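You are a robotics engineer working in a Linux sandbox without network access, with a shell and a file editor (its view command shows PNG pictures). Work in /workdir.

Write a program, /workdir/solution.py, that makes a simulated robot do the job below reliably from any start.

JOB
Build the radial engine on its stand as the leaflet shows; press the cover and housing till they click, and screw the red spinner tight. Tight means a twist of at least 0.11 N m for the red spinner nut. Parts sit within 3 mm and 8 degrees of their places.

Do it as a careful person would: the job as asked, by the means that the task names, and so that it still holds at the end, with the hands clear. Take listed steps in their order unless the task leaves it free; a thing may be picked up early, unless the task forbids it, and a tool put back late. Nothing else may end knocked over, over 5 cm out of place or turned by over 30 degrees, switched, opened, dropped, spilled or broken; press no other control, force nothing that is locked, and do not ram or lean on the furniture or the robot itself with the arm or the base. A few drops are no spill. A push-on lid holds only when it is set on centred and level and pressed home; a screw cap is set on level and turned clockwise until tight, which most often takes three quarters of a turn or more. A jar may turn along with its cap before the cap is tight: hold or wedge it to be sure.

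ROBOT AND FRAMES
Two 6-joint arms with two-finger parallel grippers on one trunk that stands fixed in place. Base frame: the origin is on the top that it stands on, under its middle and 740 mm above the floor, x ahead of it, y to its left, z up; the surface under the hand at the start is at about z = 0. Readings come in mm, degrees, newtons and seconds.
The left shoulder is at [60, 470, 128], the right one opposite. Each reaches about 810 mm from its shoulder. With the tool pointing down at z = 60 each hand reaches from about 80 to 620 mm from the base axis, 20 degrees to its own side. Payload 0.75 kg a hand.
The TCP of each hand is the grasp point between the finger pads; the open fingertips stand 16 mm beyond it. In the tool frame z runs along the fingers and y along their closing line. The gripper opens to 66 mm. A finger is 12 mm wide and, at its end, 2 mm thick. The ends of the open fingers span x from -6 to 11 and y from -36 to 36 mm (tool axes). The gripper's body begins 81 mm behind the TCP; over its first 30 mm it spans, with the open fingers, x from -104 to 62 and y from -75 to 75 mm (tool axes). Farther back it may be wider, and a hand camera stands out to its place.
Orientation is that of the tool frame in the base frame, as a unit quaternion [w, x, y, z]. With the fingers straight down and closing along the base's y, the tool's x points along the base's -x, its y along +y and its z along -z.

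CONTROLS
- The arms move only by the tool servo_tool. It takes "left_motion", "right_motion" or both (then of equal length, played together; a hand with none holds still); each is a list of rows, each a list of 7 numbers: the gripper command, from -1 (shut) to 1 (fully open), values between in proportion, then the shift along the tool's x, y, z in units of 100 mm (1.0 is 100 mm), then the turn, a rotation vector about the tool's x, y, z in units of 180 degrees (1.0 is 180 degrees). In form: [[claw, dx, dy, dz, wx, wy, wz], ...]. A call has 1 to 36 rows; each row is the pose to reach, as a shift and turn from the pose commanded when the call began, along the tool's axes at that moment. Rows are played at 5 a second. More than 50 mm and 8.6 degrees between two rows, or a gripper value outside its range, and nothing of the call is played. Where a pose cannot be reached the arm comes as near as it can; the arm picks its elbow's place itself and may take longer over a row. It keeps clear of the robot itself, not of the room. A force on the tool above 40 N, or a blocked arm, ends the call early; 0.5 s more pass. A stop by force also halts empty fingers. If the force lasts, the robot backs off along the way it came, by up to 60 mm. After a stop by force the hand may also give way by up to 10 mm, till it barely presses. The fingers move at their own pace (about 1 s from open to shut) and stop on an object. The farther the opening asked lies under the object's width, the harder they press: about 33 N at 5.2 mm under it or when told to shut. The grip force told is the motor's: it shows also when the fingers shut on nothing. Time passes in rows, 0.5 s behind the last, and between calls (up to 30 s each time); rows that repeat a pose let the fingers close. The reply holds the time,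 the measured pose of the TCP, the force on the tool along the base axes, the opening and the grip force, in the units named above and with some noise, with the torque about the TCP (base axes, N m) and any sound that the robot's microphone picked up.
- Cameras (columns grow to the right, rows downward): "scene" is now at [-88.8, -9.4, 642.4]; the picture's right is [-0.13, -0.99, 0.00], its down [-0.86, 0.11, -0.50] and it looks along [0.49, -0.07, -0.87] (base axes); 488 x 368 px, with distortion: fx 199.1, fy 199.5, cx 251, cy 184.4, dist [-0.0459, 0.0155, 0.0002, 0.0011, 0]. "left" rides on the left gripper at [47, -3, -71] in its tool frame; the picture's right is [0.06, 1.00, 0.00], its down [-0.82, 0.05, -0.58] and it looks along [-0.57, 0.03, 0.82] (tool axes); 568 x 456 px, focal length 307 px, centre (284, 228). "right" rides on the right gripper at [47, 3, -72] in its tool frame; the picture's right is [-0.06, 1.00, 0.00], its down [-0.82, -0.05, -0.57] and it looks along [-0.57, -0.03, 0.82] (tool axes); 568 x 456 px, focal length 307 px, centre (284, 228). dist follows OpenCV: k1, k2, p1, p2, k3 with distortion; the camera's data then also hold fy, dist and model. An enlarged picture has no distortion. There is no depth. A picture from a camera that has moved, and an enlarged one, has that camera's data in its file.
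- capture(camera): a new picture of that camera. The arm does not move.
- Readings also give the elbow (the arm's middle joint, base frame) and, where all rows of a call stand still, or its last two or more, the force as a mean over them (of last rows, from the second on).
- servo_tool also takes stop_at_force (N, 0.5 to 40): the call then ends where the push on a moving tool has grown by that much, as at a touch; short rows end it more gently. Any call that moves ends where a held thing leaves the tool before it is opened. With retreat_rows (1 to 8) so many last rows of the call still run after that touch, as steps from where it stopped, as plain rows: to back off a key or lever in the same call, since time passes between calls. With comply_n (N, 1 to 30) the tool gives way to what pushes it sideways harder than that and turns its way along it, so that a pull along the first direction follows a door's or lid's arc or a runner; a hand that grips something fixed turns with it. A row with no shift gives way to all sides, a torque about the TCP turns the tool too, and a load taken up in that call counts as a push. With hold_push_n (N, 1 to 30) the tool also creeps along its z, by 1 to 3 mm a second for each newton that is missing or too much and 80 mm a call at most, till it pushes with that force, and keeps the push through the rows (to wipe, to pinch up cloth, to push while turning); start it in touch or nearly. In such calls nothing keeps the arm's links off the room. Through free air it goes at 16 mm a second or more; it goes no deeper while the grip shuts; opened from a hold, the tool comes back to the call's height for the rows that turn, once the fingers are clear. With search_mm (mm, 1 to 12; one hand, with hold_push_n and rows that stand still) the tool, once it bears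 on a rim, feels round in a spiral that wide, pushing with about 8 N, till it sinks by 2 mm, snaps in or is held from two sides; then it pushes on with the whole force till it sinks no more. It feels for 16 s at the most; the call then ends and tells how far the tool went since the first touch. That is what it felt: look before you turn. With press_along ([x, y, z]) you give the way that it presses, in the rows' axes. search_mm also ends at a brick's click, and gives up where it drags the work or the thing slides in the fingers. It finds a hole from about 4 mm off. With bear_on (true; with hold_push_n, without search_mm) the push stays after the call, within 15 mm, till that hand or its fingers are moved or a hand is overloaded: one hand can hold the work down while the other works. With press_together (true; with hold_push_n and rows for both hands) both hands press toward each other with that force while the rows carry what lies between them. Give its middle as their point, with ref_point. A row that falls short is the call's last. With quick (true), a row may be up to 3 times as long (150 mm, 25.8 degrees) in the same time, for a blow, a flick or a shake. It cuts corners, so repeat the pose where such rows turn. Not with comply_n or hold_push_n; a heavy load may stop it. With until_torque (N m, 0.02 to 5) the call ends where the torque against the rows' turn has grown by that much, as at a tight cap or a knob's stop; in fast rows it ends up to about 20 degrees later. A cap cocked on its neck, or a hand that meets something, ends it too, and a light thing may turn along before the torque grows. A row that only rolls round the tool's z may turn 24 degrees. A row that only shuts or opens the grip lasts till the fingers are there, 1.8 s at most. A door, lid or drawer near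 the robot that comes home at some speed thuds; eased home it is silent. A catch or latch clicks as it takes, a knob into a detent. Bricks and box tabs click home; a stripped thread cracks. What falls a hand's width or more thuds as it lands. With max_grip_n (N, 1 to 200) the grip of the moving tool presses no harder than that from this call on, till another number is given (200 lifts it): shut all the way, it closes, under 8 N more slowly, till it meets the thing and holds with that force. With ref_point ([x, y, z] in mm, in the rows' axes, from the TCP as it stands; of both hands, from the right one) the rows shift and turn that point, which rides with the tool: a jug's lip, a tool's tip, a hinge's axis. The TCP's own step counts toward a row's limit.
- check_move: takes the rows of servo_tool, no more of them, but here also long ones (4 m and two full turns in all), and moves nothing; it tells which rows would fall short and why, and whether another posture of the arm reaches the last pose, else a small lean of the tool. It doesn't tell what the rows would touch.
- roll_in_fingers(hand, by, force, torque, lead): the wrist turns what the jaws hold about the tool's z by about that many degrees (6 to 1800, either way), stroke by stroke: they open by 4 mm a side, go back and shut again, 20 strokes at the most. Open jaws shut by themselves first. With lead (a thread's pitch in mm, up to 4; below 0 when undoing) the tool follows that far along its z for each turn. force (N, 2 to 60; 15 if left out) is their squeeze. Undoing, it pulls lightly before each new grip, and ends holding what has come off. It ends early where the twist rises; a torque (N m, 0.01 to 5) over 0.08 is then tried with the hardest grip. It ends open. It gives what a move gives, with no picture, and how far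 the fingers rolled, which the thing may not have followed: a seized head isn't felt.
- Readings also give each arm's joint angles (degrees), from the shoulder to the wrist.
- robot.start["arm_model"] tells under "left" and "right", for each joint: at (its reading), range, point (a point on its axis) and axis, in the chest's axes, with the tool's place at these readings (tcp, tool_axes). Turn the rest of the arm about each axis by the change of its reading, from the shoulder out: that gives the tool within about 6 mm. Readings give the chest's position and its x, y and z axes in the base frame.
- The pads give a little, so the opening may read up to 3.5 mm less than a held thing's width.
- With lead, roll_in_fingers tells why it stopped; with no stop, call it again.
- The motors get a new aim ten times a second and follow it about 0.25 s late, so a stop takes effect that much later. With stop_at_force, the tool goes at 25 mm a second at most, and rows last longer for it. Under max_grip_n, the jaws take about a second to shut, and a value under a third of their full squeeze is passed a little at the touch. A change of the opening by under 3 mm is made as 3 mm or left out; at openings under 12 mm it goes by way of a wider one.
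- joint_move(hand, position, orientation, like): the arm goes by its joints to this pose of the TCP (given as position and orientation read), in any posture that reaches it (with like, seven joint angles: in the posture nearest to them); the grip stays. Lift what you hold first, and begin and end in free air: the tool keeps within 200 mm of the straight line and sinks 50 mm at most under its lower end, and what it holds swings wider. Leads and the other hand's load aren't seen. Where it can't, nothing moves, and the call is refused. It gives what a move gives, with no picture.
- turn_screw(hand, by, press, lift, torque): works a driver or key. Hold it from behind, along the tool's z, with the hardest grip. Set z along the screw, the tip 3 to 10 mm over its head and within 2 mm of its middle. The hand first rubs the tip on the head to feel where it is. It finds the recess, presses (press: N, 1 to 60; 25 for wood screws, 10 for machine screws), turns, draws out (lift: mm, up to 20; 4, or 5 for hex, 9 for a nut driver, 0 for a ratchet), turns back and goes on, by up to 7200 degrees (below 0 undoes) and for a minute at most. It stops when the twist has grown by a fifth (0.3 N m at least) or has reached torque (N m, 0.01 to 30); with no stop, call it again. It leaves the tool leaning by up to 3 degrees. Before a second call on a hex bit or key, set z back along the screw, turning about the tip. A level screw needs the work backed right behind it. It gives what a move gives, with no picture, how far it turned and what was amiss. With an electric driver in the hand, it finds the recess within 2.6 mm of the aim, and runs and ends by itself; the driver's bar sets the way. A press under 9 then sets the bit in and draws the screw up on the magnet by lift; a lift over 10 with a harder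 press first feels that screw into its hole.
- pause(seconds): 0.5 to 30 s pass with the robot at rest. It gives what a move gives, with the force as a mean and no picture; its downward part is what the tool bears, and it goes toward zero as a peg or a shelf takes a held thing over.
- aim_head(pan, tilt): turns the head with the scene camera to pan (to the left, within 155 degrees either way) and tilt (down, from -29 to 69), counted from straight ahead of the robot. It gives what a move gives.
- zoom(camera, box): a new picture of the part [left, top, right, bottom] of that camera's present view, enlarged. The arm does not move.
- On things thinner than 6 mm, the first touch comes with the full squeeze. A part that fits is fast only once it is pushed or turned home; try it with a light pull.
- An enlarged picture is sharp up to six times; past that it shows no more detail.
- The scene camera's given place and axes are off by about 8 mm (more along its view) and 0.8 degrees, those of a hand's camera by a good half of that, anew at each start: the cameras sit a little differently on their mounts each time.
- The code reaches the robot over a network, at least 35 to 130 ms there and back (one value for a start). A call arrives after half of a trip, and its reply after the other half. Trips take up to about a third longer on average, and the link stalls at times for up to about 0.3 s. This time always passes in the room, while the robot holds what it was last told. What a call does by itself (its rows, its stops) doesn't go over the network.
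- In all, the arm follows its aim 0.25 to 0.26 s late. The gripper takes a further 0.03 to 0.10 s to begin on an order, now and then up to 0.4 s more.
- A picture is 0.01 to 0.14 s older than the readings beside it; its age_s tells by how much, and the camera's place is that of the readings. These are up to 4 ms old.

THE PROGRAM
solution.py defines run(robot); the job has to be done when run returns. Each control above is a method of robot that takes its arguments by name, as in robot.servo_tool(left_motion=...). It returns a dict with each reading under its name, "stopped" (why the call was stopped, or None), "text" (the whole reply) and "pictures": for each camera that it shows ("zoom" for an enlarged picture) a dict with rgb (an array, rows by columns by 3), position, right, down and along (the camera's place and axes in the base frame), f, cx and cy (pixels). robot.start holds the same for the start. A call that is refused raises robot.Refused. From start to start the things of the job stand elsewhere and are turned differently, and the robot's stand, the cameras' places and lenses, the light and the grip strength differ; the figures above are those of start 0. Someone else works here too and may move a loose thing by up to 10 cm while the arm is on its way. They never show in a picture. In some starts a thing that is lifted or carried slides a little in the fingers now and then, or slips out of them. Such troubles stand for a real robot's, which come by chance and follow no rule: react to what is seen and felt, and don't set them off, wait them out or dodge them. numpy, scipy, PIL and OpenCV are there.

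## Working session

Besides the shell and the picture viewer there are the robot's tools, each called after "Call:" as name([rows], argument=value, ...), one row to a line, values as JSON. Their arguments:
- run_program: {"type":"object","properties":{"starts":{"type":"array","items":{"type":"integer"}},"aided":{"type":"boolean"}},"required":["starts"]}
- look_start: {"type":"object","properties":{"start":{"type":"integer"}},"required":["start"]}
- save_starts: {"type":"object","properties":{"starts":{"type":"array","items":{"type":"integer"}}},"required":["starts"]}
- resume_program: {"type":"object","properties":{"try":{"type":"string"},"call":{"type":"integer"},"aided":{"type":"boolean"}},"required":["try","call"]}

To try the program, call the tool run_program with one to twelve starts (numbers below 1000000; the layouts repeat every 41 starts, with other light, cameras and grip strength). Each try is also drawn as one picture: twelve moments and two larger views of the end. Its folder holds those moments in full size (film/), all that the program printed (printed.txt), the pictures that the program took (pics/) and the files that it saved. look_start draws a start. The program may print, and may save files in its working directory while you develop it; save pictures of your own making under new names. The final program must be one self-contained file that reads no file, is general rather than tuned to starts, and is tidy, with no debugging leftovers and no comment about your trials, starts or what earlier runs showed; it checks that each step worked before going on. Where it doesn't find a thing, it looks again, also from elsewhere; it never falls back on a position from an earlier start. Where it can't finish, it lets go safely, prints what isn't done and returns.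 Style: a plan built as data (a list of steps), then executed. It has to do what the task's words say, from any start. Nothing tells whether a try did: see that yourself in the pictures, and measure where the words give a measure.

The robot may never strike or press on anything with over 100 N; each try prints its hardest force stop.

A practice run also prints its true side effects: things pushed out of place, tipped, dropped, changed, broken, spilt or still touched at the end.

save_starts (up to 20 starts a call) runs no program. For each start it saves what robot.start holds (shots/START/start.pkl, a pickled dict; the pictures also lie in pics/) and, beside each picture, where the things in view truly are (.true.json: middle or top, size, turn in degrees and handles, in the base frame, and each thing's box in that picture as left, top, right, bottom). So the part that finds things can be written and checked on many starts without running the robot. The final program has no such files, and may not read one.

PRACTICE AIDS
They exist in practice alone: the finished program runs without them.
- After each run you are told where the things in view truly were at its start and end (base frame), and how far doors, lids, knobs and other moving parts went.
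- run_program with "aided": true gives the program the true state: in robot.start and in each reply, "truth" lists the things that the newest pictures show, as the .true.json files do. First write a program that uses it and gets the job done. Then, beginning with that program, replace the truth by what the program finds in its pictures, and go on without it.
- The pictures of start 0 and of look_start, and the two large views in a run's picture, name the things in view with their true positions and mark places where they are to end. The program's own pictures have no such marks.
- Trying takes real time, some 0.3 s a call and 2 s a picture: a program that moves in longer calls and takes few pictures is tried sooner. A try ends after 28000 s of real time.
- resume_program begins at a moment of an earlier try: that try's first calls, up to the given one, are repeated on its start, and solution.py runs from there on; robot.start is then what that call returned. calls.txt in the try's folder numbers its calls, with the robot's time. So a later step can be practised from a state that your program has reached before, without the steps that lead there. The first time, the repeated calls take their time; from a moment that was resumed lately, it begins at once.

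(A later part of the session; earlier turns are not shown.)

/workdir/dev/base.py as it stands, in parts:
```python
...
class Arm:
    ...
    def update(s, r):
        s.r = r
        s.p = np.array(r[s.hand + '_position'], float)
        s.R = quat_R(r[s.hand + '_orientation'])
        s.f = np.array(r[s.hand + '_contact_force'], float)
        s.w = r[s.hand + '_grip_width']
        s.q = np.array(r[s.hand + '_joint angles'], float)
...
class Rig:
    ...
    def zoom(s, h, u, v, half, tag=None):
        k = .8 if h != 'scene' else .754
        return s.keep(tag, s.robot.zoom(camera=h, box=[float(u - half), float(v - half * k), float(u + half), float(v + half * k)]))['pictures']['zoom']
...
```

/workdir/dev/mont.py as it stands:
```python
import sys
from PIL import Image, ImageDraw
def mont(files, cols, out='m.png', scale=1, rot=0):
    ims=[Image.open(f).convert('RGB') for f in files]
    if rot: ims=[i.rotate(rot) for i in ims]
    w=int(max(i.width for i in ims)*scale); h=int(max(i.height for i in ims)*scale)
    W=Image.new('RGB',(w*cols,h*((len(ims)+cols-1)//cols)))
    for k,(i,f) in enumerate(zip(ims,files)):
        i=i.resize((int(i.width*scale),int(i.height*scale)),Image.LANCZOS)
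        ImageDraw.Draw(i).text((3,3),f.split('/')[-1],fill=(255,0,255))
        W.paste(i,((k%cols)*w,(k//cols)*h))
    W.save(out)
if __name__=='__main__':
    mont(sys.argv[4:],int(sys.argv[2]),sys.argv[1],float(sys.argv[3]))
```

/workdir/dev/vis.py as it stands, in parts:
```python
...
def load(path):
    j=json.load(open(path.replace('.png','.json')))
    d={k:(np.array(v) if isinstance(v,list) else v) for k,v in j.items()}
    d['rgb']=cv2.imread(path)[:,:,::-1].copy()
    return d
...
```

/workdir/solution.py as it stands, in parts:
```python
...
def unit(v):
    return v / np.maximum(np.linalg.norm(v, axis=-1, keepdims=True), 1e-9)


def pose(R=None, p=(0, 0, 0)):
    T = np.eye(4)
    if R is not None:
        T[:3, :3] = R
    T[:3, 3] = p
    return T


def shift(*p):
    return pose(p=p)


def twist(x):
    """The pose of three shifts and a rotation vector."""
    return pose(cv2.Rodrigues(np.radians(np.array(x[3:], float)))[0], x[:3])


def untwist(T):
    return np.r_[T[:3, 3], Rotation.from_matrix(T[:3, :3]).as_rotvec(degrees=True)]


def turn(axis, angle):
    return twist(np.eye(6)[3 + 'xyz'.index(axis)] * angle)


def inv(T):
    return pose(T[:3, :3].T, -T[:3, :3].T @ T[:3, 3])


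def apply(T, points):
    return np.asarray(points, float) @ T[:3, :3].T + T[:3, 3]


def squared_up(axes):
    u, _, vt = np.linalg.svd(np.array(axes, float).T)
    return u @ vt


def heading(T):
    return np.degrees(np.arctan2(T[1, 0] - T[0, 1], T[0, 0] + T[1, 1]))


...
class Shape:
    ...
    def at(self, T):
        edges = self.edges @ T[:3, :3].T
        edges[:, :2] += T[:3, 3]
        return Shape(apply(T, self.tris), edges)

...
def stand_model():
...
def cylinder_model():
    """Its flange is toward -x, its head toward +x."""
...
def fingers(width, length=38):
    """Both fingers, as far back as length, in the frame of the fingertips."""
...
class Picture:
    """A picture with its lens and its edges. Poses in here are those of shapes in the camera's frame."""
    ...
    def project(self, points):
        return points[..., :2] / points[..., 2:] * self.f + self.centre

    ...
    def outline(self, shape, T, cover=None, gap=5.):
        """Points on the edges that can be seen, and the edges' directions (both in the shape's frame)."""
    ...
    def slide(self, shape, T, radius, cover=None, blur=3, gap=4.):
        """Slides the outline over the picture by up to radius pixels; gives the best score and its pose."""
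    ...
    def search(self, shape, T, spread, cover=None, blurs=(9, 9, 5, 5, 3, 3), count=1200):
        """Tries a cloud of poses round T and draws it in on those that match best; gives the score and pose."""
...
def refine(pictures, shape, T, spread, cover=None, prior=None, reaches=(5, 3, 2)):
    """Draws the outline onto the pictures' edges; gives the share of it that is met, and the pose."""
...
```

View /workdir/start0/pics/000_scene.png

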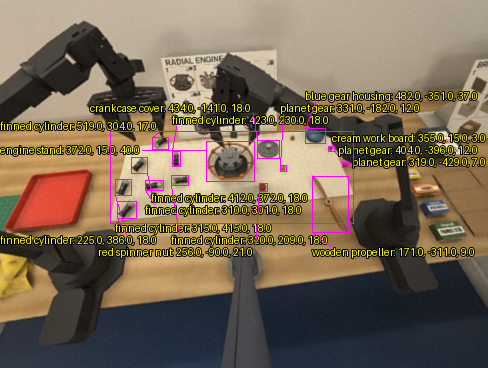

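```bash
cd /workdir && ls runs runs/004_start0 runs/004_start0/pics | head -80; python3 -c "
import json
for s in (0,1):
    j=json.load(open(f'shots/{s}/pics/000_scene.true.json'))
    for t in j['things']: print(t)
"; cat dev/e4.py; cat runs/007*/printed.txt | head -30
```

```text
runs:
002_start0
003_start0
004_start0
004_start1
005_start10
006_start4
006_start5
007_start4
008_start4
009_start4
010_start4
011_start4

runs/004_start0:
calls.txt
film
film.png
log.pkl
pics
printed.txt
solution.py

runs/004_start0/pics:
000_left.json
000_left.png
000_right.json
000_right.png
000_scene.json
000_scene.png
007_scene.json
007_scene.png
008_zoom.json
008_zoom.png
009_zoom.json
009_zoom.png
010_zoom.json
010_zoom.png
011_zoom.json
011_zoom.png
012_zoom.json
012_zoom.png
013_zoom.json
013_zoom.png
016_left.json
016_left.png
019_left.json
019_left.png
020_zoom.json
020_zoom.png
022_left.json
022_left.png
023_zoom.json
023_zoom.png
025_left.json
025_left.png
026_zoom.json
026_zoom.png
030_right.json
030_right.png
032_right.json
032_right.png
033_zoom.json
033_zoom.png
036_right.json
036_right.png
037_zoom.json
037_zoom.png
039_right.json
039_right.png
040_zoom.json
040_zoom.png
046_left.json
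046_left.png
047_zoom.json
047_zoom.png
050_zoom.json
050_zoom.png
052_zoom.json
052_zoom.png
{'name': 'finned cylinder', 'centre': [412.0, 372.0, 18.0], 'size': [56.0, 22.0, 25.0], 'yaw': -37.0, 'tilt': 0, 'foot_top_z': [5.0, 30.0], 'box': [131, 157, 147, 173]}
{'name': 'finned cylinder', 'centre': [519.0, 304.0, 17.0], 'size': [56.0, 22.0, 25.0], 'yaw': 137.0, 'tilt': 0, 'foot_top_z': [5.0, 30.0], 'box': [152, 137, 168, 149]}
{'name': 'finned cylinder', 'centre': [423.0, 230.0, 18.0], 'size': [56.0, 22.0, 25.0], 'yaw': 6.0, 'tilt': 0, 'foot_top_z': [5.0, 30.0], 'box': [172, 151, 180, 166]}
{'name': 'finned cylinder', 'centre': [315.0, 415.0, 18.0], 'size': [56.0, 22.0, 25.0], 'yaw': -14.0, 'tilt': 0, 'foot_top_z': [5.0, 30.0], 'box': [115, 179, 131, 195]}
{'name': 'finned cylinder', 'centre': [310.0, 301.0, 18.0], 'size': [56.0, 22.0, 25.0], 'yaw': -84.0, 'tilt': 0, 'foot_top_z': [5.0, 30.0], 'box': [145, 180, 163, 190]}
{'name': 'finned cylinder', 'centre': [320.0, 209.0, 18.0], 'size': [56.0, 22.0, 25.0], 'yaw': 93.0, 'tilt': 0, 'foot_top_z': [5.0, 30.0], 'box': [171, 175, 188, 185]}
{'name': 'finned cylinder', 'centre': [225.0, 386.0, 18.0], 'size': [56.0, 22.0, 25.0], 'yaw': -36.0, 'tilt': 0, 'foot_top_z': [5.0, 30.0], 'box': [117, 201, 136, 218]}
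{'name': 'planet gear', 'centre': [331.0, -182.0, 12.0], 'size': [19.0, 18.0, 13.0], 'yaw': -91.0, 'tilt': 0, 'foot_top_z': [5.0, 18.0], 'box': [280, 165, 286, 171]}
{'name': 'planet gear', 'centre': [319.0, -429.0, 7.0], 'size': [19.0, 18.0, 13.0], 'yaw': 159.0, 'tilt': 0, 'foot_top_z': [0.0, 13.0], 'box': [342, 162, 348, 167]}
{'name': 'planet gear', 'centre': [404.0, -396.0, 12.0], 'size': [19.0, 18.0, 13.0], 'yaw': -107.0, 'tilt': 0, 'foot_top_z': [5.0, 18.0], 'box': [328, 146, 334, 151]}
{'name': 'wooden propeller', 'centre': [171.0, -311.0, 9.0], 'size': [228.0, 26.0, 14.0], 'yaw': -166.0, 'tilt': 10, 'foot_top_z': [-5.0, 23.0], 'box': [312, 176, 348, 232]}
{'name': 'crankcase cover', 'centre': [434.0, -141.0, 18.0], 'size': [90.0, 90.0, 25.0], 'yaw': -2.0, 'tilt': 0, 'foot_top_z': [5.0, 30.0], 'box': [257, 140, 279, 158]}
{'name': 'blue gear housing', 'centre': [482.0, -351.0, 37.0], 'size': [79.0, 79.0, 63.0], 'yaw': 112.0, 'tilt': 0, 'foot_top_z': [5.0, 68.0], 'box': [305, 128, 325, 143]}
{'name': 'red spinner nut', 'centre': [256.0, -90.0, 21.0], 'size': [28.0, 28.0, 31.0], 'yaw': 94.0, 'tilt': 0, 'foot_top_z': [5.0, 36.0], 'box': [259, 183, 267, 191]}
{'name': 'engine stand', 'centre': [372.0, 15.0, 40.0], 'size': [177.0, 173.0, 69.0], 'yaw': -90.0, 'tilt': 0, 'foot_top_z': [5.0, 74.0], 'box': [206, 141, 254, 181]}
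{'name': 'cream work board', 'centre': [355.0, 15.0, 3.0], 'size': [860.0, 330.0, 5.0], 'yaw': -90.0, 'tilt': 0, 'foot_top_z': [0.0, 5.0], 'box': [110, 131, 353, 223]}
{'name': 'finned cylinder', 'centre': [472.0, 289.0, 18.0], 'size': [56.0, 22.0, 25.0], 'yaw': 92.0, 'tilt': 0, 'foot_top_z': [5.0, 30.0], 'box': [140, 133, 160, 143]}
{'name': 'finned cylinder', 'centre': [421.0, 304.0, 18.0], 'size': [56.0, 22.0, 25.0], 'yaw': -54.0, 'tilt': 0, 'foot_top_z': [5.0, 30.0], 'box': [132, 142, 154, 160]}
{'name': 'finned cylinder', 'centre': [491.0, 121.0, 18.0], 'size': [56.0, 22.0, 25.0], 'yaw': 111.0, 'tilt': 0, 'foot_top_z': [5.0, 30.0], 'box': [194, 124, 214, 139]}
{'name': 'finned cylinder', 'centre': [509.0, 403.0, 17.0], 'size': [56.0, 22.0, 25.0], 'yaw': 176.0, 'tilt': 0, 'foot_top_z': [5.0, 30.0], 'box': [109, 122, 123, 140]}
{'name': 'finned cylinder', 'centre': [390.0, 388.0, 18.0], 'size': [56.0, 22.0, 25.0], 'yaw': 76.0, 'tilt': 0, 'foot_top_z': [5.0, 30.0], 'box': [102, 155, 124, 167]}
{'name': 'finned cylinder', 'centre': [398.0, 163.0, 18.0], 'size': [56.0, 22.0, 25.0], 'yaw': 144.0, 'tilt': 0, 'foot_top_z': [5.0, 30.0], 'box': [180, 146, 198, 165]}
{'name': 'finned cylinder', 'centre': [198.0, 255.0, 18.0], 'size': [56.0, 22.0, 25.0], 'yaw': -84.0, 'tilt': 0, 'foot_top_z': [5.0, 30.0], 'box': [135, 213, 159, 226]}
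{'name': 'planet gear', 'centre': [363.0, -116.0, 12.0], 'size': [19.0, 18.0, 13.0], 'yaw': -69.0, 'tilt': 0, 'foot_top_z': [5.0, 18.0], 'box': [280, 159, 287, 166]}
{'name': 'planet gear', 'centre': [410.0, -427.0, 7.0], 'size': [19.0, 18.0, 13.0], 'yaw': -31.0, 'tilt': 0, 'foot_top_z': [0.0, 13.0], 'box': [377, 143, 386, 151]}
{'name': 'planet gear', 'centre': [484.0, -253.0, 12.0], 'size': [19.0, 18.0, 13.0], 'yaw': 129.0, 'tilt': 0, 'foot_top_z': [5.0, 18.0], 'box': [319, 126, 326, 134]}
{'name': 'planet gear', 'centre': [368.0, -412.0, 12.0], 'size': [19.0, 18.0, 13.0], 'yaw': -74.0, 'tilt': 0, 'foot_top_z': [5.0, 18.0], 'box': [377, 154, 386, 161]}
{'name': 'wooden propeller', 'centre': [219.0, -228.0, 12.0], 'size': [228.0, 26.0, 14.0], 'yaw': -41.0, 'tilt': 0, 'foot_top_z': [5.0, 19.0], 'box': [308, 176, 351, 238]}
{'name': 'crankcase cover', 'centre': [464.0, -156.0, 18.0], 'size': [90.0, 90.0, 25.0], 'yaw': 84.0, 'tilt': 0, 'foot_top_z': [5.0, 30.0], 'box': [279, 125, 307, 148]}
{'name': 'blue gear housing', 'centre': [502.0, -362.0, 37.0], 'size': [79.0, 79.0, 63.0], 'yaw': 135.0, 'tilt': 0, 'foot_top_z': [5.0, 68.0], 'box': [342, 111, 368, 136]}
{'name': 'red spinner nut', 'centre': [219.0, 72.0, 21.0], 'size': [28.0, 28.0, 31.0], 'yaw': -23.0, 'tilt': 0, 'foot_top_z': [5.0, 36.0], 'box': [213, 203, 224, 216]}
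{'name': 'engine stand', 'centre': [372.0, 15.0, 40.0], 'size': [177.0, 173.0, 69.0], 'yaw': -90.0, 'tilt': 0, 'foot_top_z': [5.0, 74.0], 'box': [207, 132, 270, 184]}
def run(robot):
    g = Rig(robot); A = g.A; st = g.st
    A['left'].go([300, 330, 250], DOWN); A['right'].go([300, -330, 250], DOWN)
    g.jm('left', [260, 600, 280], Rz(30) @ DOWN); g.jm('right', [260, -600, 280], Rz(-30) @ DOWN)
    T = {t['name']: t for t in robot.capture(camera='scene')['truth']}
    h = 'right'
    for name, half, d in (('crankcase cover', 100, 170), ('blue gear housing', 100, 180), ('planet gear', 50, 140), ('red spinner nut', 60, 140), ('wooden propeller', 140, 200)):
        P = T[name]['centre']; print(T[name])
        for az, el in [(230, 75), (230, 50), (160, 45), (290, 45), (230, 28)]:
            p, R = view_pose(st, h, P, d + (50 if el < 30 else 0), az, el)
            if g.jm(h, p, R):
                robot.pause(seconds=1.5)
                pic = g.cap(h, (name, P, T[name]['yaw'], 'full'))
                u, v = proj(pic, P)
                g.zoom(h, u - 10, v - 8, half, (name, P, T[name]['yaw'], 'zoom'))
        A[h].go(A[h].cp + [0, 0, 60])
    g.save()
[-33.06 -21.89 103.23  -0.11  99.04  -3.11] [-0.02 -0.33 -0.37  0.11 -0.03  0.08] [256.68 598.72 258.02]
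[-32.83 -22.35 103.68  -0.15  98.79  -2.52] [-0.22  0.13 -0.6   0.15  0.23 -0.47] [ 255.84 -597.35  257.5 ]
mount 0.9036996429364194 [-4.22 -0.58  7.67 -0.14  0.1  -0.19]
view [334.06  68.45 179.43] [55.72 18.64 71.49 -0.13 79.92  0.68] 8.801543209695872e-06
0.54 0.74 pre [-9.48 -3.56  0.57 -2.16  2.45  1.11] post [ 0.    0.02 -0.01 -0.01  0.   -0.  ] [ 0.88  0.12 -0.16 -3.19  0.46 -0.2 ] [-0.16 -5.63  0.2 ]
view [402.55  51.52 175.6 ] [ 47.81  41.83  32.84   8.25 104.1  -79.85] 0.0001820580859903611
0.54 0.75 pre [-2.43 -0.55  1.2  -0.27  0.96 -0.07] post [-1.27 -0.21  0.04 -0.11  0.56  0.06] [ 1.28  0.27 -0.18 -3.62  0.15  0.17] [ 0.53 -3.3   0.78]
view [323.55  -0.35 175.6 ] [ 60.94  41.38  33.54  -1.44 104.11  80.71] 0.00014044977370918926
0.57 0.77 pre [ 1.54  1.98  0.95  0.8  -0.67  0.15] post [ 0.69  1.47  0.02  0.64 -0.26  0.04] [ 0.65  0.55 -0.28 -3.17 -0.03 -0.43] [-3.3  -4.34  2.44]
view [325.87  81.4  131.11] [ 54.32   4.06 106.15   3.2   39.61   0.32] 9.318220315444738e-05
0.55 0.73 pre [ 0.72 -0.1   0.42 -0.05 -0.26  0.15] post [ 0.13 -0.06  0.06 -0.05 -0.06  0.03] [ 1.16  0.54 -0.15 -3.25 -0.04  0.06] [ 0.38 -2.49  3.11]
view [372.82  12.16 175.11] [  58.3    30.65   54.03   -6.31   83.33 -140.5 ] 9.926620090094677e-06
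0.58 0.82 pre [-1.61  0.64  0.31  0.28  0.66 -0.  ] post [-1.22  0.28  0.26  0.17  0.54 -0.02] [ 1.27  0.4   0.04 -3.32 -0.22  0.18] [ 1.08 -2.08  2.6 ]
view [329.69  31.99 145.22] [59.56 25.89 66.51 -3.27 79.89 41.35] 0.0005633610182581703
0.55 0.74 pre [ 0.65  0.96  0.02  0.3  -0.36  0.05] post [ 0.36  0.73 -0.07  0.21 -0.27  0.05] [ 1.16  0.38  0.06 -3.19 -0.27  0.07] [ 0.6  -2.27  2.47]
0 0 [ 0.64 -1.74 -0.88 -0.07  0.13  0.05] [-0.06 -1.03 -0.55  0.22  0.02 -0.36] [0.24 0.7  0.54 0.08 0.05 0.22]
0 1 [1.4  0.03 1.29 0.25 0.51 0.13] [ 0.   -1.13 -0.52 -0.06 -0.17 -0.  ] [0.18 0.6  0.57 0.08 0.23 0.22]
0 2 [ 1.14  1.53  0.96 -0.11  0.05  0.08] [ 0.08 -1.08 -0.89 -0.02  0.05  0.09] [0.25 0.55 0.57 0.03 0.23 0.31]
0 3 [-0.64  0.58 -1.66 -0.13 -0.22 -0.04] [ 0.09 -1.   -0.85  0.05  0.04  0.01] [0.25 0.63 0.53 0.1  0.23 0.31]
1 0 [-0.45 -0.18 -0.7  -0.06 -0.28 -0.08] [ 0.04 -0.91 -0.91  0.09  0.17 -0.15] [0.25 0.55 0.46 0.06 0.1  0.31]
1 1 [-0.72 -0.14 -1.56 -0.02 -0.17 -0.15] [ 0.02 -0.86 -0.84  0.1   0.13 -0.24] [0.26 0.6  0.39 0.08 0.06 0.4 ]
1 2 [-0.08 -0.72 -0.74  0.13  0.04  0.35] [-0.01 -0.85 -0.77 -0.04  0.03  0.13] [0.26 0.6  0.45 0.08 0.16 0.4 ]
1 3 [ 0.05 -0.35  1.26  0.04  0.19 -0.14] [-0.03 -1.06 -0.68 -0.06 -0.04  0.06] [0.26 0.6  0.45 0.1  0.16 0.33]
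2 0 [-1.57  0.49  0.23 -0.21  0.02  0.11] [-0.06 -1.37 -0.21  0.18 -0.23  0.04] [0.26 0.6  0.45 0.1  0.16 0.33]
2 1 [ 0.73 -0.56 -0.25  0.31 -0.23  0.08] [-0.03 -1.06 -0.67  0.01  0.17  0.19] [0.23 0.6  0.45 0.   0.16 0.18]
2 2 [0.8  0.11 0.11 0.04 0.03 0.05] [-0.01 -1.01 -0.77 -0.02  0.21  0.24] [0.24 0.66 0.56 0.03 0.19 0.23]
2 3 [-0.08  0.19 -0.33  0.04  0.03  0.04] [ 0.03 -1.01 -0.7  -0.08  0.1   0.35] [0.24 0.66 0.56 0.03 0.19 0.23]
3 0 [-0.2  -0.62 -0.37 -0.28  0.06 -0.11] [-0.08 -1.04 -0.61  0.1   0.01  0.11] [0.35 0.68 0.64 0.2  0.29 0.47]
3 1 [ 0.32 -0.03  0.04  0.24  0.08 -0.15] [ 0.04 -1.03 -0.63 -0.19 -0.05  0.2 ] [0.35 0.68 0.64 0.2  0.29 0.47]
3 2 [-3.18 -0.07 -3.44 -0.24 -0.61 -0.22] [-0.03 -0.91 -0.37 -0.03 -0.1  -0.04] [0.29 0.68 0.38 0.04 0.29 0.22]
```

```bash
cd /workdir && rm -f m.png && python3 dev/mont.py m.png 3 1 runs/004_start0/pics/0{08,09,10,11,12,13}_zoom.png; ls runs/007_start4/pics | grep png; cat runs/004_start0/pics/008_zoom.json
```

```text
000_left.png
000_right.png
000_scene.png
008_left.png
009_zoom.png
012_left.png
014_left.png
017_left.png
019_left.png
022_left.png
026_left.png
077_right.png
078_zoom.png
081_right.png
083_right.png
086_right.png
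088_right.png
091_right.png
095_right.png
{"position": [-83.2, -0.0, 647.6], "right": [-0.0003, -1.0, 0.0], "down": [-0.8296, 0.0002, -0.5583], "along": [0.5583, -0.0002, -0.8296], "f": 878.1, "cx": 600.0, "cy": 276.4, "age_s": 0.035}
```

View /workdir/m.png

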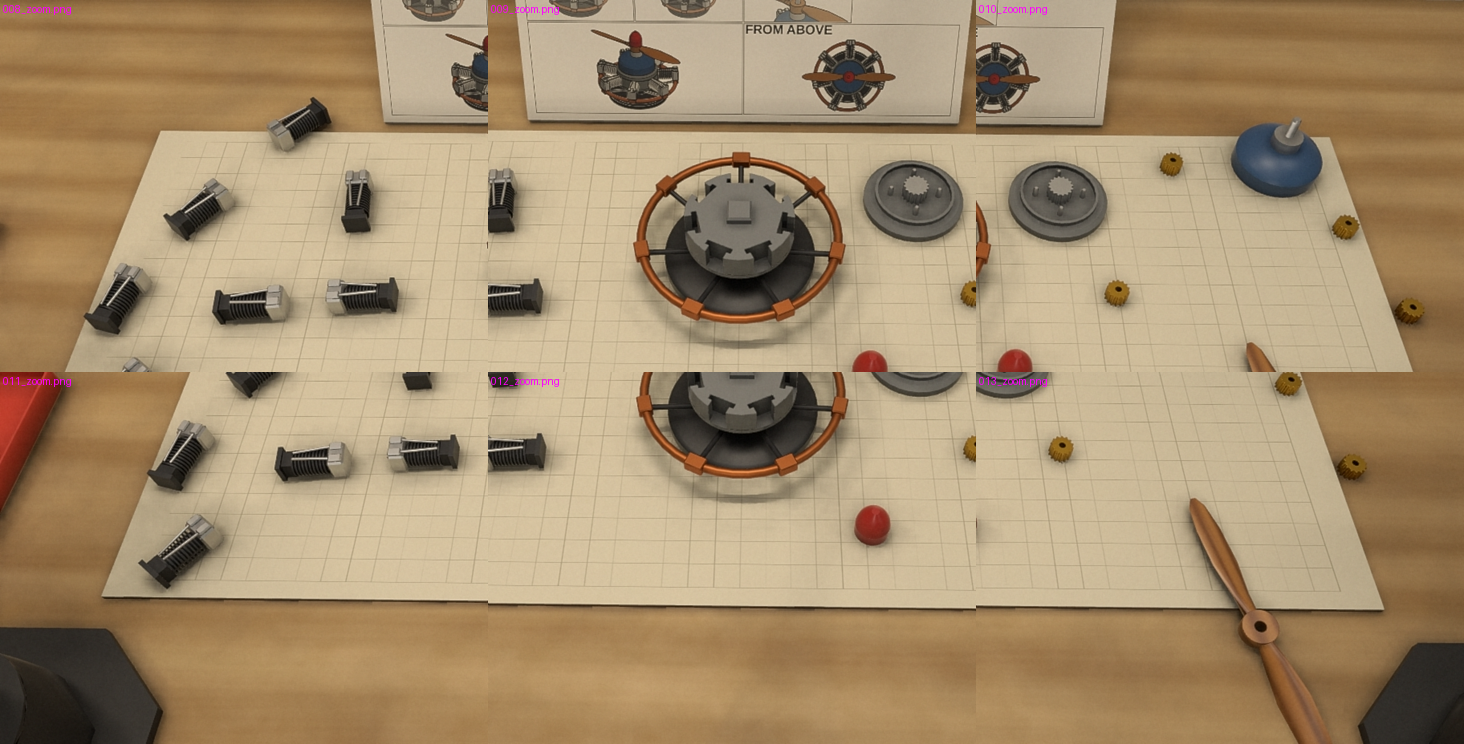

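```bash
cd /workdir && cp src/e_arm.py dev/old_e_arm.py && cat > src/e_arm.py <<'EOF'
# ---------------------------------------------------------------- the arms

TIPS = shift(3.5, 0, 16)
DOWN = turn('x', 180)
JOINTS = [0, 1, 3, 4, 5, 6]
SAG = np.array([0, -1.1, -.5, 0, 0, 0])


def pairs(items):
    return zip(items[:-1], items[1:])


def reading(reply, side):
    w, x, y, z = reply[side + '_orientation']
    return pose(Rotation.from_quat([x, y, z, w]).as_matrix(), reply[side + '_position'])


def enlarge(robot, camera, whole, point, radius):
    """An enlarged picture round a point that is given in the camera's frame."""
    half = whole.size / whole.size[1] * np.clip(radius * whole.f / point[2], whole.size[1] / 12, whole.size[1] / 2.2)
    centre = np.clip(whole.project(point), half, whole.size - half)
    return Picture(robot.zoom(camera=camera, box=np.r_[centre - half, centre + half].tolist())['pictures']['zoom'])


class Arm:
    """One arm. Its poses are those of the fingertips; q holds the joint angles as the motors read them."""

    def __init__(self, robot, side):
        self.robot, self.side = robot, side
        model, chest = robot.start['arm_model'][side], np.array(robot.start['chest position'])
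        self.zero = np.array(model['at'])[JOINTS]
        self.low, self.high = np.array(model['range'])[JOINTS].T
        self.points = np.array(model['point'])[JOINTS] + chest
        self.axes = unit(np.array(model['axis'])[JOINTS])
        self.tool = pose(squared_up(model['tool_axes']), model['tcp'] + chest)
        self.bias, self.base, self.sightings = np.zeros(6), np.zeros(3), []
        self.read(robot.start)
        self.mount = inv(reading(robot.start, side) @ TIPS) @ Picture(robot.start['pictures'][side]).camera
        self.rough_mount = self.mount
        self.opening, self.trim = 66., SAG.copy()
        self.aim = self.forward(self.q + SAG)

    def forward(self, q, jacobian=False):
        R, t, axes, points = np.eye(3), np.zeros(3), [], []
        for axis, point, angle in zip(self.axes, self.points, np.radians(q - self.zero)):
            axes.append(R @ axis)
            points.append(R @ point + t)
            R = R @ cv2.Rodrigues(axis * angle)[0]
            t = points[-1] - R @ point
        T = pose(R, t) @ self.tool
        return (T, np.c_[np.cross(axes, T[:3, 3] - points), 200 * np.array(axes)].T) if jacobian else T

    def inverse(self, T, q, low=-np.inf, high=np.inf):
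        """Joint angles near q for a pose of the tool, and by how much they miss it."""
        for _ in range(25):
            now, J = self.forward(q, True)
            miss = np.r_[T[:3, 3] - now[:3, 3], 200 * cv2.Rodrigues(T[:3, :3] @ now[:3, :3].T)[0].ravel()]
            step = np.degrees(np.linalg.solve(J.T @ J + 20 * np.eye(6), J.T @ miss))
            last, q = q, np.clip(q + step * min(1, 25 / (np.abs(step).max() + 1e-9)), low, high)
            if np.abs(q - last).max() < .002:
                break
        return q, np.linalg.norm(miss)

    def tips(self, q=None):
        return shift(*self.base) @ self.forward((self.q if q is None else q) + self.bias) @ TIPS

    def camera(self):
        return self.tips() @ self.mount

    def joints_for(self, T, near=None):
        """The usual posture for a pose (or the one near a given posture), and by how much it misses the pose."""
        T = shift(*-self.base) @ T @ inv(TIPS)
        if near is None:
            x, y = T[:2, 3] - self.points[0, :2]
            near = np.array([np.degrees(np.arctan2(y, x)) * self.axes[0, 2], 10, 80, 0, 90, 0])
            now, J = self.forward(near, True)
            near[5] = heading(inv(now) @ T) * np.sign(J[3:, 5] @ now[:3, 2])
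        low = np.maximum(self.low + 3, [-180, -180, 22, -180, 15, -180])
        q, miss = self.inverse(T, near + self.bias, low + self.bias, self.high - 3 + self.bias)
        return q - self.bias, miss

    def read(self, reply):
        self.q = self.inverse(reading(reply, self.side), np.array(reply[self.side + '_joint angles'])[JOINTS])[0]
        self.width = reply[self.side + '_grip_width']
        self.force = np.array(reply[self.side + '_contact_force'])
        self.reply = reply

    def send(self, aims, **options):
        """Plays commanded poses of the tool; tells whether all of them were played."""
        for k in range(0, len(aims), 30):
            rows = np.array([np.r_[self.opening / 33 - 1, untwist(inv(self.aim) @ aim) / np.repeat([100, 180], 3)]
                             for aim in aims[k:k + 30]])
            self.read(self.robot.servo_tool(**{self.side + '_motion': rows.tolist()}, **options))
            self.aim = aims[k:k + 30][-1]
            if self.reply['stopped'] or 'out of reach' in self.reply['text']:
                self.aim = self.forward(self.q + self.trim)
                return False
        return True

    def follow(self, postures, pace=30.):
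        """Goes through postures, joint by joint."""
        path, self.trim = [self.inverse(self.aim, self.q)[0]], SAG.copy()
        for q in np.array(postures) + SAG:
            steps = [untwist(inv(self.tips(a)) @ self.tips(b)) for a, b in pairs(np.linspace(path[-1], q, 5))]
            count = 4 * max(max(np.linalg.norm(s[:3]) / pace, np.linalg.norm(s[3:]) / 5.5) for s in steps)
            path += list(np.linspace(path[-1], q, int(count) + 2)[1:])
        return self.send([self.forward(q) for q in path[1:] + path[-1:]])

    def step(self, T):
        """A smooth move to a pose nearby."""
        q = self.joints_for(T, self.q)[0]
        self.aim = self.forward(q + self.trim)
        x, y, z, w = Rotation.from_matrix(self.aim[:3, :3]).as_quat()
        self.read(self.robot.joint_move(hand=self.side, position=self.aim[:3, 3].tolist(), orientation=[w, x, y, z],
                                        like=np.insert(q, 2, 0).tolist()))
        return q - self.q

    def shove(self, way, pace=10., **options):
        """Shifts the command straight by a vector of the base frame."""
        local = self.tips()[:3, :3].T @ np.array(way, float)
        shares = np.linspace(0, 1, int(np.linalg.norm(way) / pace) + 2)[1:]
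        return self.send([self.aim @ shift(*local * k) for k in np.r_[shares, 1]], **options)

    def grip(self, opening, **options):
        self.opening = opening
        return self.send([self.aim] * 5, **options)

    def look(self, *spots):
        """A whole picture, and an enlarged one for each spot (a point and a radius round it)."""
        pictures = [Picture(self.robot.capture(camera=self.side)['pictures'][self.side])]
        for point, radius in spots:
            pictures.append(enlarge(self.robot, self.side, pictures[0], apply(inv(self.camera()), point), radius))
        return pictures

    def own_fingers(self):
        return fingers(self.width).at(inv(self.mount))

    def calibrate(self, seen, stand):
        """Takes one more sighting of the stand and works out by how much the readings are off."""
        self.sightings.append((self.q, seen))

        def misfit(x):
            self.bias, self.base, self.mount = x[:6], x[6:9], twist(x[9:]) @ self.rough_mount
            misses = [untwist(inv(stand) @ self.tips(q) @ self.mount @ T) for q, T in self.sightings]
            return np.r_[(misses / np.repeat([.4, .12], 3)).ravel(),
                         x / [2, 1.5, 1.5, 3, 3, 3, 10, 10, 3, .3, .2, .4, .4, .4, .4]]
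        start = np.r_[self.bias, self.base, untwist(self.mount @ inv(self.rough_mount))]
        misfit(least_squares(misfit, start, loss='soft_l1').x)
EOF
cat > dev/common.py <<'EOF'
import pickle,time,os
np.set_printoptions(precision=2,suppress=True,linewidth=200)
STAND=stand_model()
def draw(pic,shape,T,cover=None,scale=1,col=(0,255,0),im=None,gamma=.7):
    if im is None:
        im=cv2.resize(pic.rgb,None,fx=scale,fy=scale,interpolation=cv2.INTER_CUBIC); im=(255*(im/255.)**gamma).astype(np.uint8)
    if shape is None: return im
    P,D=pic.outline(shape,T,cover,gap=3.5/scale)
    for u in pic.project(apply(T,P))*scale: cv2.circle(im,(int(u[0]*8-4),int(u[1]*8-4)),4,col,-1,cv2.LINE_AA,3)
    return im
_n=[0]
def dbg(name,pic,*items):
    im=draw(pic,None,None)
    for (sh,T,cov),col in zip(items,((0,255,0),(255,0,255),(0,255,255))): im=draw(pic,sh,T,cov,1,col,im)
    _n[0]+=1; cv2.imwrite(f'd{_n[0]:03d}_{name}.jpg',im[:,:,::-1])
def viewpose(arm,target,dist,yaw,tilt):
    R=turn('z',yaw)@turn('y',tilt)@DOWN
    p=apply(arm.mount,unit(np.array([0,-.25,1]))*dist)
    return shift(*target)@R@shift(*-p)
def park(a):
    g=1 if a.side=='left' else -1
    a.follow([a.joints_for(shift(260,600*g,260)@turn('z',180+30*g)@DOWN)[0]])
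def calib(a,S):
    g=1 if a.side=='left' else -1
    a.follow([a.joints_for(shift(270,250*g,170)@turn('z',180-45*g)@DOWN)[0]])
    pics=a.look((apply(a.tips(),[0,0,-5]),32)); sh=fingers(a.width); T0=inv(a.mount)
    sc,T=pics[0].search(sh,T0,(6,4,6,.4,.4,.4),blurs=(13,13,9,9,5,5,3,3))
    q,T=refine(pics,sh,T,(6,6,6,.4,.4,.4),prior=T0); a.rough_mount=a.mount=inv(T); print('mount',q,untwist(T0@a.mount))
    for yaw,tilt,d in ((125,10,230),(50,5,220),(200,5,220),(125,30,200),(-20,-15,210),(160,10,190)):
        T=viewpose(a,[370,15,55],d,yaw*g,tilt); q,miss=a.joints_for(T)
        a.follow([q])
        pics=a.look(); T0=inv(a.camera())@S; cov=a.own_fingers()
        sc,T=pics[0].slide(STAND,T0,60,cov,5); sc,T=pics[0].search(STAND,T,(3,3,6,3,3,4),cov)
        qq,T=refine(pics,STAND,T,(20,20,20,9,9,9),cov)
        e0=untwist(inv(T0)@T); a.calibrate(T,S); print(round(sc,2),round(qq,2),'pre',e0,'post',untwist(inv(S)@a.camera()@T),a.bias,a.base,untwist(a.mount@inv(a.rough_mount)))
def save(name,A,**more):
    pickle.dump(({s:{k:v for k,v in a.__dict__.items() if k not in('robot','reply')} for s,a in A.items()},more),open(name+'.pkl','wb'))
def load(robot,path):
    st,more=pickle.load(open(path,'rb')); A={}
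    for s,d in st.items():
        a=A[s]=Arm.__new__(Arm); a.__dict__.update(d); a.robot=robot
    return A,more
EOF
cat > dev/x6.py <<'EOF'
CYL=cylinder_model()
def run(robot):
    A={s:Arm(robot,s) for s in ('left','right')}
    for a in A.values(): a.step(a.tips()); park(a)
    S=shift(370.3,15.1,0); a=A['left']; calib(a,S)
    t=[t for t in robot.start['truth'] if t['name']=='finned cylinder' and abs(t['centre'][0]-320)<5 and t['centre'][1]<250][0]
    P=shift(*t['centre'][:2],5)@turn('z',t['yaw'])
    G=shift(-3,0,5)@turn('z',180)@DOWN
    a.opening=42
    a.follow([a.joints_for(shift(0,0,110)@P@G)[0],a.joints_for(shift(0,0,50)@P@G)[0]])
    pics=a.look((P[:3,3]+[0,0,10],42)); cov=a.own_fingers(); T0=inv(a.camera())@P
    sc,T=pics[0].slide(CYL,T0,30,cov,3); sc2,T=pics[1].search(CYL,T,(2,2,3,3,3,4),cov); q,T=refine(pics,CYL,T,(9,9,9,5,5,9),cov)
    P1=a.camera()@T; print('loc',sc,sc2,q,untwist(P),untwist(P1)); dbg('loc',pics[1],(CYL,T,cov))
    for k in range(2):
        a.step(shift(0,0,45)@P1@G); a.trim+=a.step(shift(0,0,25)@P1@G); print(untwist(inv(P1@G)@a.tips()),a.trim)
    a.step(P1@G); print('at grasp',untwist(inv(P1@G)@a.tips()))
    a.grip(0); print(a.width,a.reply['text']); H=inv(a.tips())@P1
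    a.shove([0,0,50])
    pics=a.look((apply(a.tips()@H,[0,0,10]),36)); cov=a.own_fingers(); T0=inv(a.mount)@H
    sc2,T=pics[0].search(CYL,T0,(2,2,2,3,3,4),cov); q,T=refine(pics,CYL,T,(9,9,9,5,5,9),cov)
    H1=a.mount@T; print('held',sc2,q,untwist(inv(H)),untwist(inv(H1)),a.width); dbg('held',pics[1],(CYL,T,cov),(fingers(a.width),inv(a.mount),None))
    Q=S@turn('z',360/7*2)@shift(62,0,45)
    a.follow([a.joints_for(shift(0,0,100)@P1@G)[0],a.joints_for(shift(0,0,55)@Q@inv(H1))[0]])
    a.step(shift(0,0,45)@Q@inv(H1)); a.trim+=a.step(shift(0,0,28)@Q@inv(H1))
    for k in range(3):
        pics=a.look((apply(Q,[-24,0,26]),28)); cov=a.own_fingers()
        q1,T=refine(pics,CYL,inv(a.mount)@H1,(9,9,9,5,5,9),cov); H1=a.mount@T
        sc,TS=pics[0].search(STAND,inv(a.camera())@S,(2,2,2,1,1,1),cov+CYL.at(T))
        q2,TS=refine(pics,STAND,TS,(9,9,9,5,5,9),cov+CYL.at(T))
        S1=a.camera()@TS; Q=S1@turn('z',360/7*2)@shift(62,0,45)
        print('hover',q1,sc,q2,untwist(inv(H1)),untwist(inv(S)@S1),'rel',untwist(inv(Q@shift(-26,0,21.6))@a.tips()@H1@shift(-26,0,0)))
        for p in pics: dbg('hover',p,(CYL,T,cov),(STAND,TS,cov+CYL.at(T)))
        a.step(shift(0,0,45)@Q@inv(H1)); a.trim+=.6*a.step(shift(0,0,25)@Q@inv(H1))
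    save('hover',A,S=S,Q=Q,H=H1)
EOF
cat > mk.sh <<'EOF'
#!/bin/bash
cd /workdir; cat src/[a-e]_*.py dev/common.py "$@" > solution.py
EOF
chmod +x mk.sh; ./mk.sh dev/x6.py
```

```text
(no output)
```

Call:
run_program(starts=[0], aided=true)

```text
start 0: the program ran to its end; ended at 73 s after 47 calls; force stops 0; side effects: radial cylinder is still touched; picture: runs/012_start0/film.png
truly, at the start (base frame, mm): finned cylinder middle [412.0, 372.0, 18.0], turned -37.0 degrees; finned cylinder middle [519.0, 304.0, 17.0], turned 137.0 degrees; finned cylinder middle [423.0, 230.0, 18.0], turned 6.0 degrees; finned cylinder middle [315.0, 415.0, 18.0], turned -14.0 degrees; finned cylinder middle [310.0, 301.0, 18.0], turned -84.0 degrees; finned cylinder middle [320.0, 209.0, 18.0], turned 93.0 degrees; finned cylinder middle [225.0, 386.0, 18.0], turned -36.0 degrees; planet gear middle [331.0, -182.0, 12.0], turned -91.0 degrees; planet gear middle [319.0, -429.0, 7.0], turned 159.0 degrees; planet gear middle [404.0, -396.0, 12.0], turned -107.0 degrees; wooden propeller middle [171.0, -311.0, 9.0], turned -166.0 degrees; crankcase cover middle [434.0, -141.0, 18.0], turned -2.0 degrees; blue gear housing middle [482.0, -351.0, 37.0], turned 112.0 degrees; red spinner nut middle [256.0, -90.0, 21.0], turned 94.0 degrees; engine stand middle [372.0, 15.0, 40.0], turned -90.0 degrees; cream work board middle [355.0, 15.0, 3.0], turned -90.0 degrees
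truly, at the end (base frame, mm): finned cylinder middle [412.0, 372.0, 18.0], turned -37.0 degrees; finned cylinder middle [519.0, 304.0, 17.0], turned 137.0 degrees; finned cylinder middle [423.0, 230.0, 18.0], turned 6.0 degrees; finned cylinder middle [315.0, 415.0, 18.0], turned -14.0 degrees; finned cylinder middle [310.0, 301.0, 18.0], turned -84.0 degrees; finned cylinder middle [358.0, 76.0, 83.0], turned 103.0 degrees; finned cylinder middle [225.0, 386.0, 18.0], turned -36.0 degrees; planet gear middle [331.0, -182.0, 12.0], turned -91.0 degrees; planet gear middle [319.0, -429.0, 7.0], turned 159.0 degrees; planet gear middle [404.0, -396.0, 12.0], turned -107.0 degrees; wooden propeller middle [171.0, -311.0, 9.0], turned -166.0 degrees; crankcase cover middle [434.0, -141.0, 18.0], turned -2.0 degrees; blue gear housing middle [482.0, -351.0, 37.0], turned 112.0 degrees; red spinner nut middle [256.0, -90.0, 21.0], turned 94.0 degrees; engine stand middle [372.0, 15.0, 40.0], turned -90.0 degrees; cream work board middle [355.0, 15.0, 3.0], turned -90.0 degrees
-3.76 -0.57] [-0. -0.  0.  0.  0.  0.] [-0.  0.  0.] [ 0.  0. -0.  0.  0. -0.]
0.53 0.69 pre [ 3.19 -5.42  1.96  0.46 -3.35 -2.09] post [ 3.19 -5.42  1.96  0.46 -3.35 -2.09] [-0.  0.  0.  0.  0.  0.] [-0.  0.  0.] [ 0.  0. -0.  0.  0. -0.]
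0.59 0.8 pre [ 8.3  -3.98  1.69  0.69 -2.86 -1.32] post [ 8.3  -3.98  1.69  0.69 -2.86 -1.32] [-0.  0.  0.  0.  0.  0.] [-0.  0. -0.] [ 0.  0. -0.  0.  0. -0.]
0.56 0.77 pre [ 9.02 -4.97  1.29  0.44 -3.69 -1.41] post [ 9.02 -4.97  1.29  0.44 -3.69 -1.41] [-0.  0.  0.  0.  0.  0.] [-0.  0. -0.] [ 0.  0. -0.  0.  0. -0.]
loc 0.48068278373892015 0.5492553304633239 0.7675641507908277 [320. 209.   5.   0.   0.  93.] [325.2  208.78   3.24  -1.12  -3.77  90.32]
[  0.59  -5.82 -32.61   0.69   0.96  -0.17] [ 0.38 -0.24 -0.01 -0.2  -0.15  0.4 ]
[ -0.66  -1.7  -24.92  -0.03   0.06  -0.13] [ 0.45 -0.27  0.04 -0.28 -0.14  0.38]
at grasp [-0.09  0.08 -0.58  0.13 -0.1  -0.13]
20.4 t: 60.3
left_position: [324.0, 208.8, 23.4]
left_orientation: [-0.033, 0.708, -0.705, 0.009]
left_contact_force: [4.0, -2.8, 7.0]
left_mean force: [3.35, -2.04, 6.67]
left_moment: [0.17, 0.15, -0.02]
left_grip_width: 20.4
left_grip_force: 33.0
left_joint angles: [46.7, 13.9, 0.0, 113.6, -4.8, 51.7, 139.8]
left_elbow: [149.1, 375.9, 404.9]
right_position: [264.6, -599.7, 278.4]
right_orientation: [0.004, 0.261, 0.965, -0.001]
right_contact_force: [6.6, -1.5, 4.9]
right_mean force: [5.42, -1.67, 4.34]
right_moment: [0.08, 0.11, -0.11]
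right_grip_width: 66.0
right_grip_force: 0.0
right_joint angles: [-32.4, -21.7, 0.0, 102.2, 0.0, 99.0, -2.2]
right_elbow: [12.8, -440.0, 429.0]
left joints allow a turn about the tool's z of: [310.0, -30.0]
chest position: [-0.0, -0.1, 128.0]
chest axes: [[1.0, 0.0, 0.0001], [0.0, 1.0, 0.0001], [-0.0001, -0.0001, 1.0]]
head pan, tilt: [-7.6, 60.0]
held 0.4921508438909695 0.7310490739186165 [ -2.81   0.02   4.17   0.18 179.74  -0.47] [ -0.95  -0.15   3.62   0.03 179.59  -0.84] 20.4
hover 0.6985674307445495 0.5209466921971184 0.702599797704557 [ -0.93  -0.22   3.42   0.19 179.76  -1.22] [ 3.68 -2.43 -2.18  1.09 -3.11 -1.82] rel [ 2.34 -3.26 16.61  3.03  0.96  1.69]
hover 0.7009637506413734 0.5199061930308929 0.7162045284798407 [ -0.57  -0.16   3.24   0.16 179.2   -1.03] [ 2.9  -3.31 -1.54  0.93 -3.21 -1.96] rel [ 0.69 -2.18  3.78 -0.05  0.54  0.16]
hover 0.6885455733409291 0.5249986310669463 0.7084104783771327 [ -0.62  -0.13   3.26   0.11 179.3   -0.89] [ 2.86 -3.38 -1.06  0.91 -3.09 -1.85] rel [ 0.84 -1.97  3.03  0.09 -0.16  0.17]
```

```bash
cd /workdir && ls runs/012_start0; rm -f m.png; python3 dev/mont.py m.png 2 1 runs/012_start0/d001*.jpg runs/012_start0/d002*.jpg runs/012_start0/d007*.jpg runs/012_start0/d008*.jpg; cat runs/012_start0/calls.txt | cut -c1-150 | tail -30
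```

```text
calls.txt
d001_loc.jpg
d002_held.jpg
d003_hover.jpg
d004_hover.jpg
d005_hover.jpg
d006_hover.jpg
d007_hover.jpg
d008_hover.jpg
film
film.png
hover.pkl
pics
printed.txt
solution.py
18 46.5 s servo_tool
19 47.9 s servo_tool
20 47.9 s capture
21 53.8 s servo_tool
22 53.8 s capture
23 53.9 s zoom
24 55.0 s joint_move
25 55.8 s joint_move
26 56.7 s joint_move
27 57.5 s joint_move
28 58.3 s joint_move
29 60.3 s servo_tool
30 62.3 s servo_tool
31 62.3 s capture
32 62.4 s zoom
33 64.8 s servo_tool
34 65.5 s joint_move
35 66.4 s joint_move
36 66.4 s capture
37 66.5 s zoom
38 67.5 s joint_move
39 68.4 s joint_move
40 68.4 s capture
41 68.5 s zoom
42 69.6 s joint_move
43 70.4 s joint_move
44 70.5 s capture
45 70.5 s zoom
46 71.7 s joint_move
47 72.5 s joint_move
```

View /workdir/m.png

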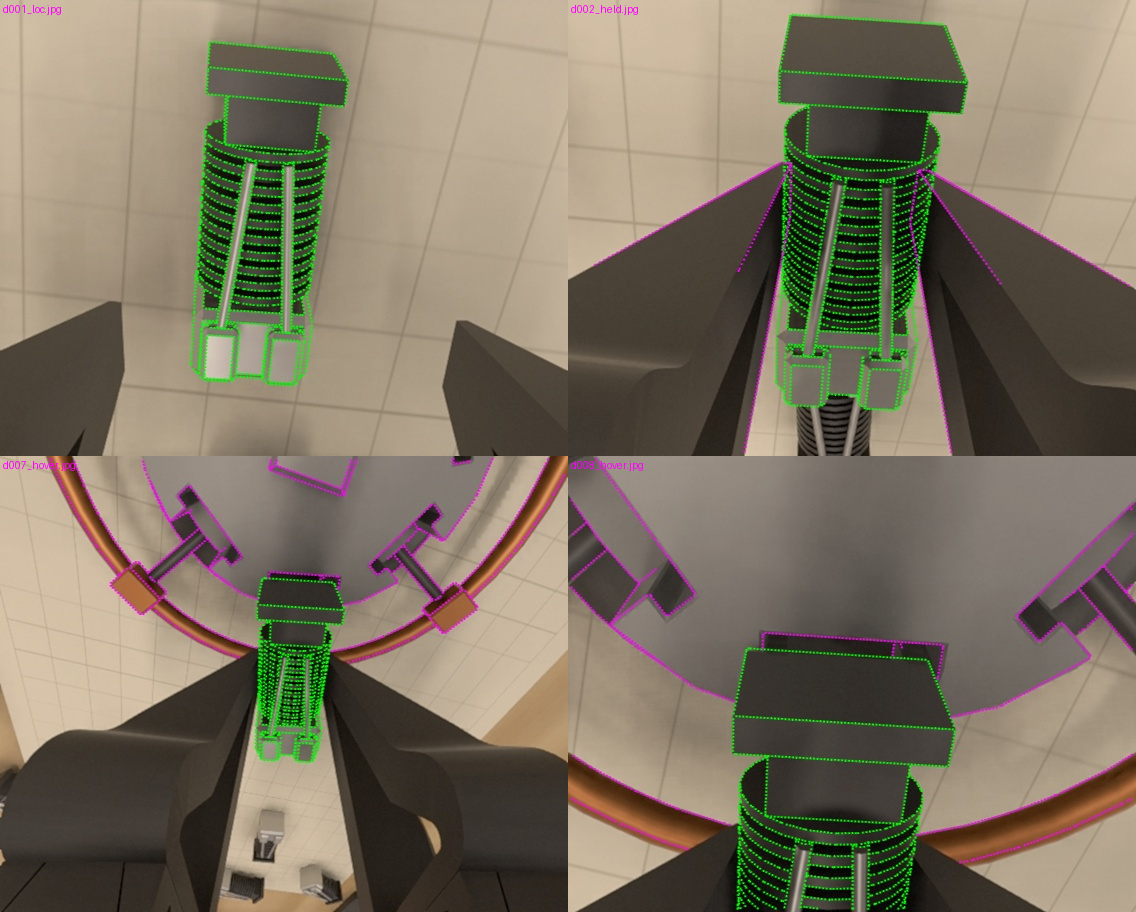

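```bash
cd /workdir && python3 - <<'EOF'
s=open('src/e_arm.py').read()
s=s.replace("""        start = np.r_[self.bias, self.base, untwist(self.mount @ inv(self.rough_mount))]
        misfit(least_squares(misfit, start, loss='soft_l1').x)
""","""        start = np.r_[self.bias, self.base, untwist(self.mount @ inv(self.rough_mount))]
        misfit(start + least_squares(lambda change: misfit(start + change), np.zeros(15), loss='soft_l1').x)
""")
s=s.replace("""        path, self.trim = [self.inverse(self.aim, self.q)[0]], SAG.copy()
        for q in np.array(postures) + SAG:""","""        path = [self.inverse(self.aim, self.q)[0]]
        for q in np.array(postures) + self.trim:""")
open('src/e_arm.py','w').write(s)
s=open('dev/x6.py').read()
s=s.replace("    save('hover',A,S=S,Q=Q,H=H1)\n","""    save('hover',A,S=S,Q=Q,H=H1)
    E=shift(0,0,21.6)@Q@inv(H1); F=H1@shift(-26,0,0)
    def err(): return untwist(inv(E@F)@a.tips()@F)
    rng=np.random.default_rng(1)
    for k in range(8):
        a.step(shift(0,0,25)@E); d=a.step(shift(0,0,3)@E); a.trim+=d*max(.3,1/(k+2)); print('stroke',err(),a.trim)
    for k in range(24):
        off=apply(pose(Q[:3,:3]),[*rng.normal(size=2)*(0.7 if k>7 else 0),0])
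        a.step(shift(0,0,25)@E); a.step(shift(*off)@shift(0,0,2)@E); e=err()
        if k%2: a.step(shift(*off)@shift(0,0,-6)@E)
        else: a.shove([0,0,-8],2)
        print('jm' if k%2 else 'sv',e,'->',err(),a.force)
        if err()[2]<-2: a.shove([0,0,20],5)
""")
open('dev/x6.py','w').write(s)
EOF
./mk.sh dev/x6.py
```

```text
(no output)
```

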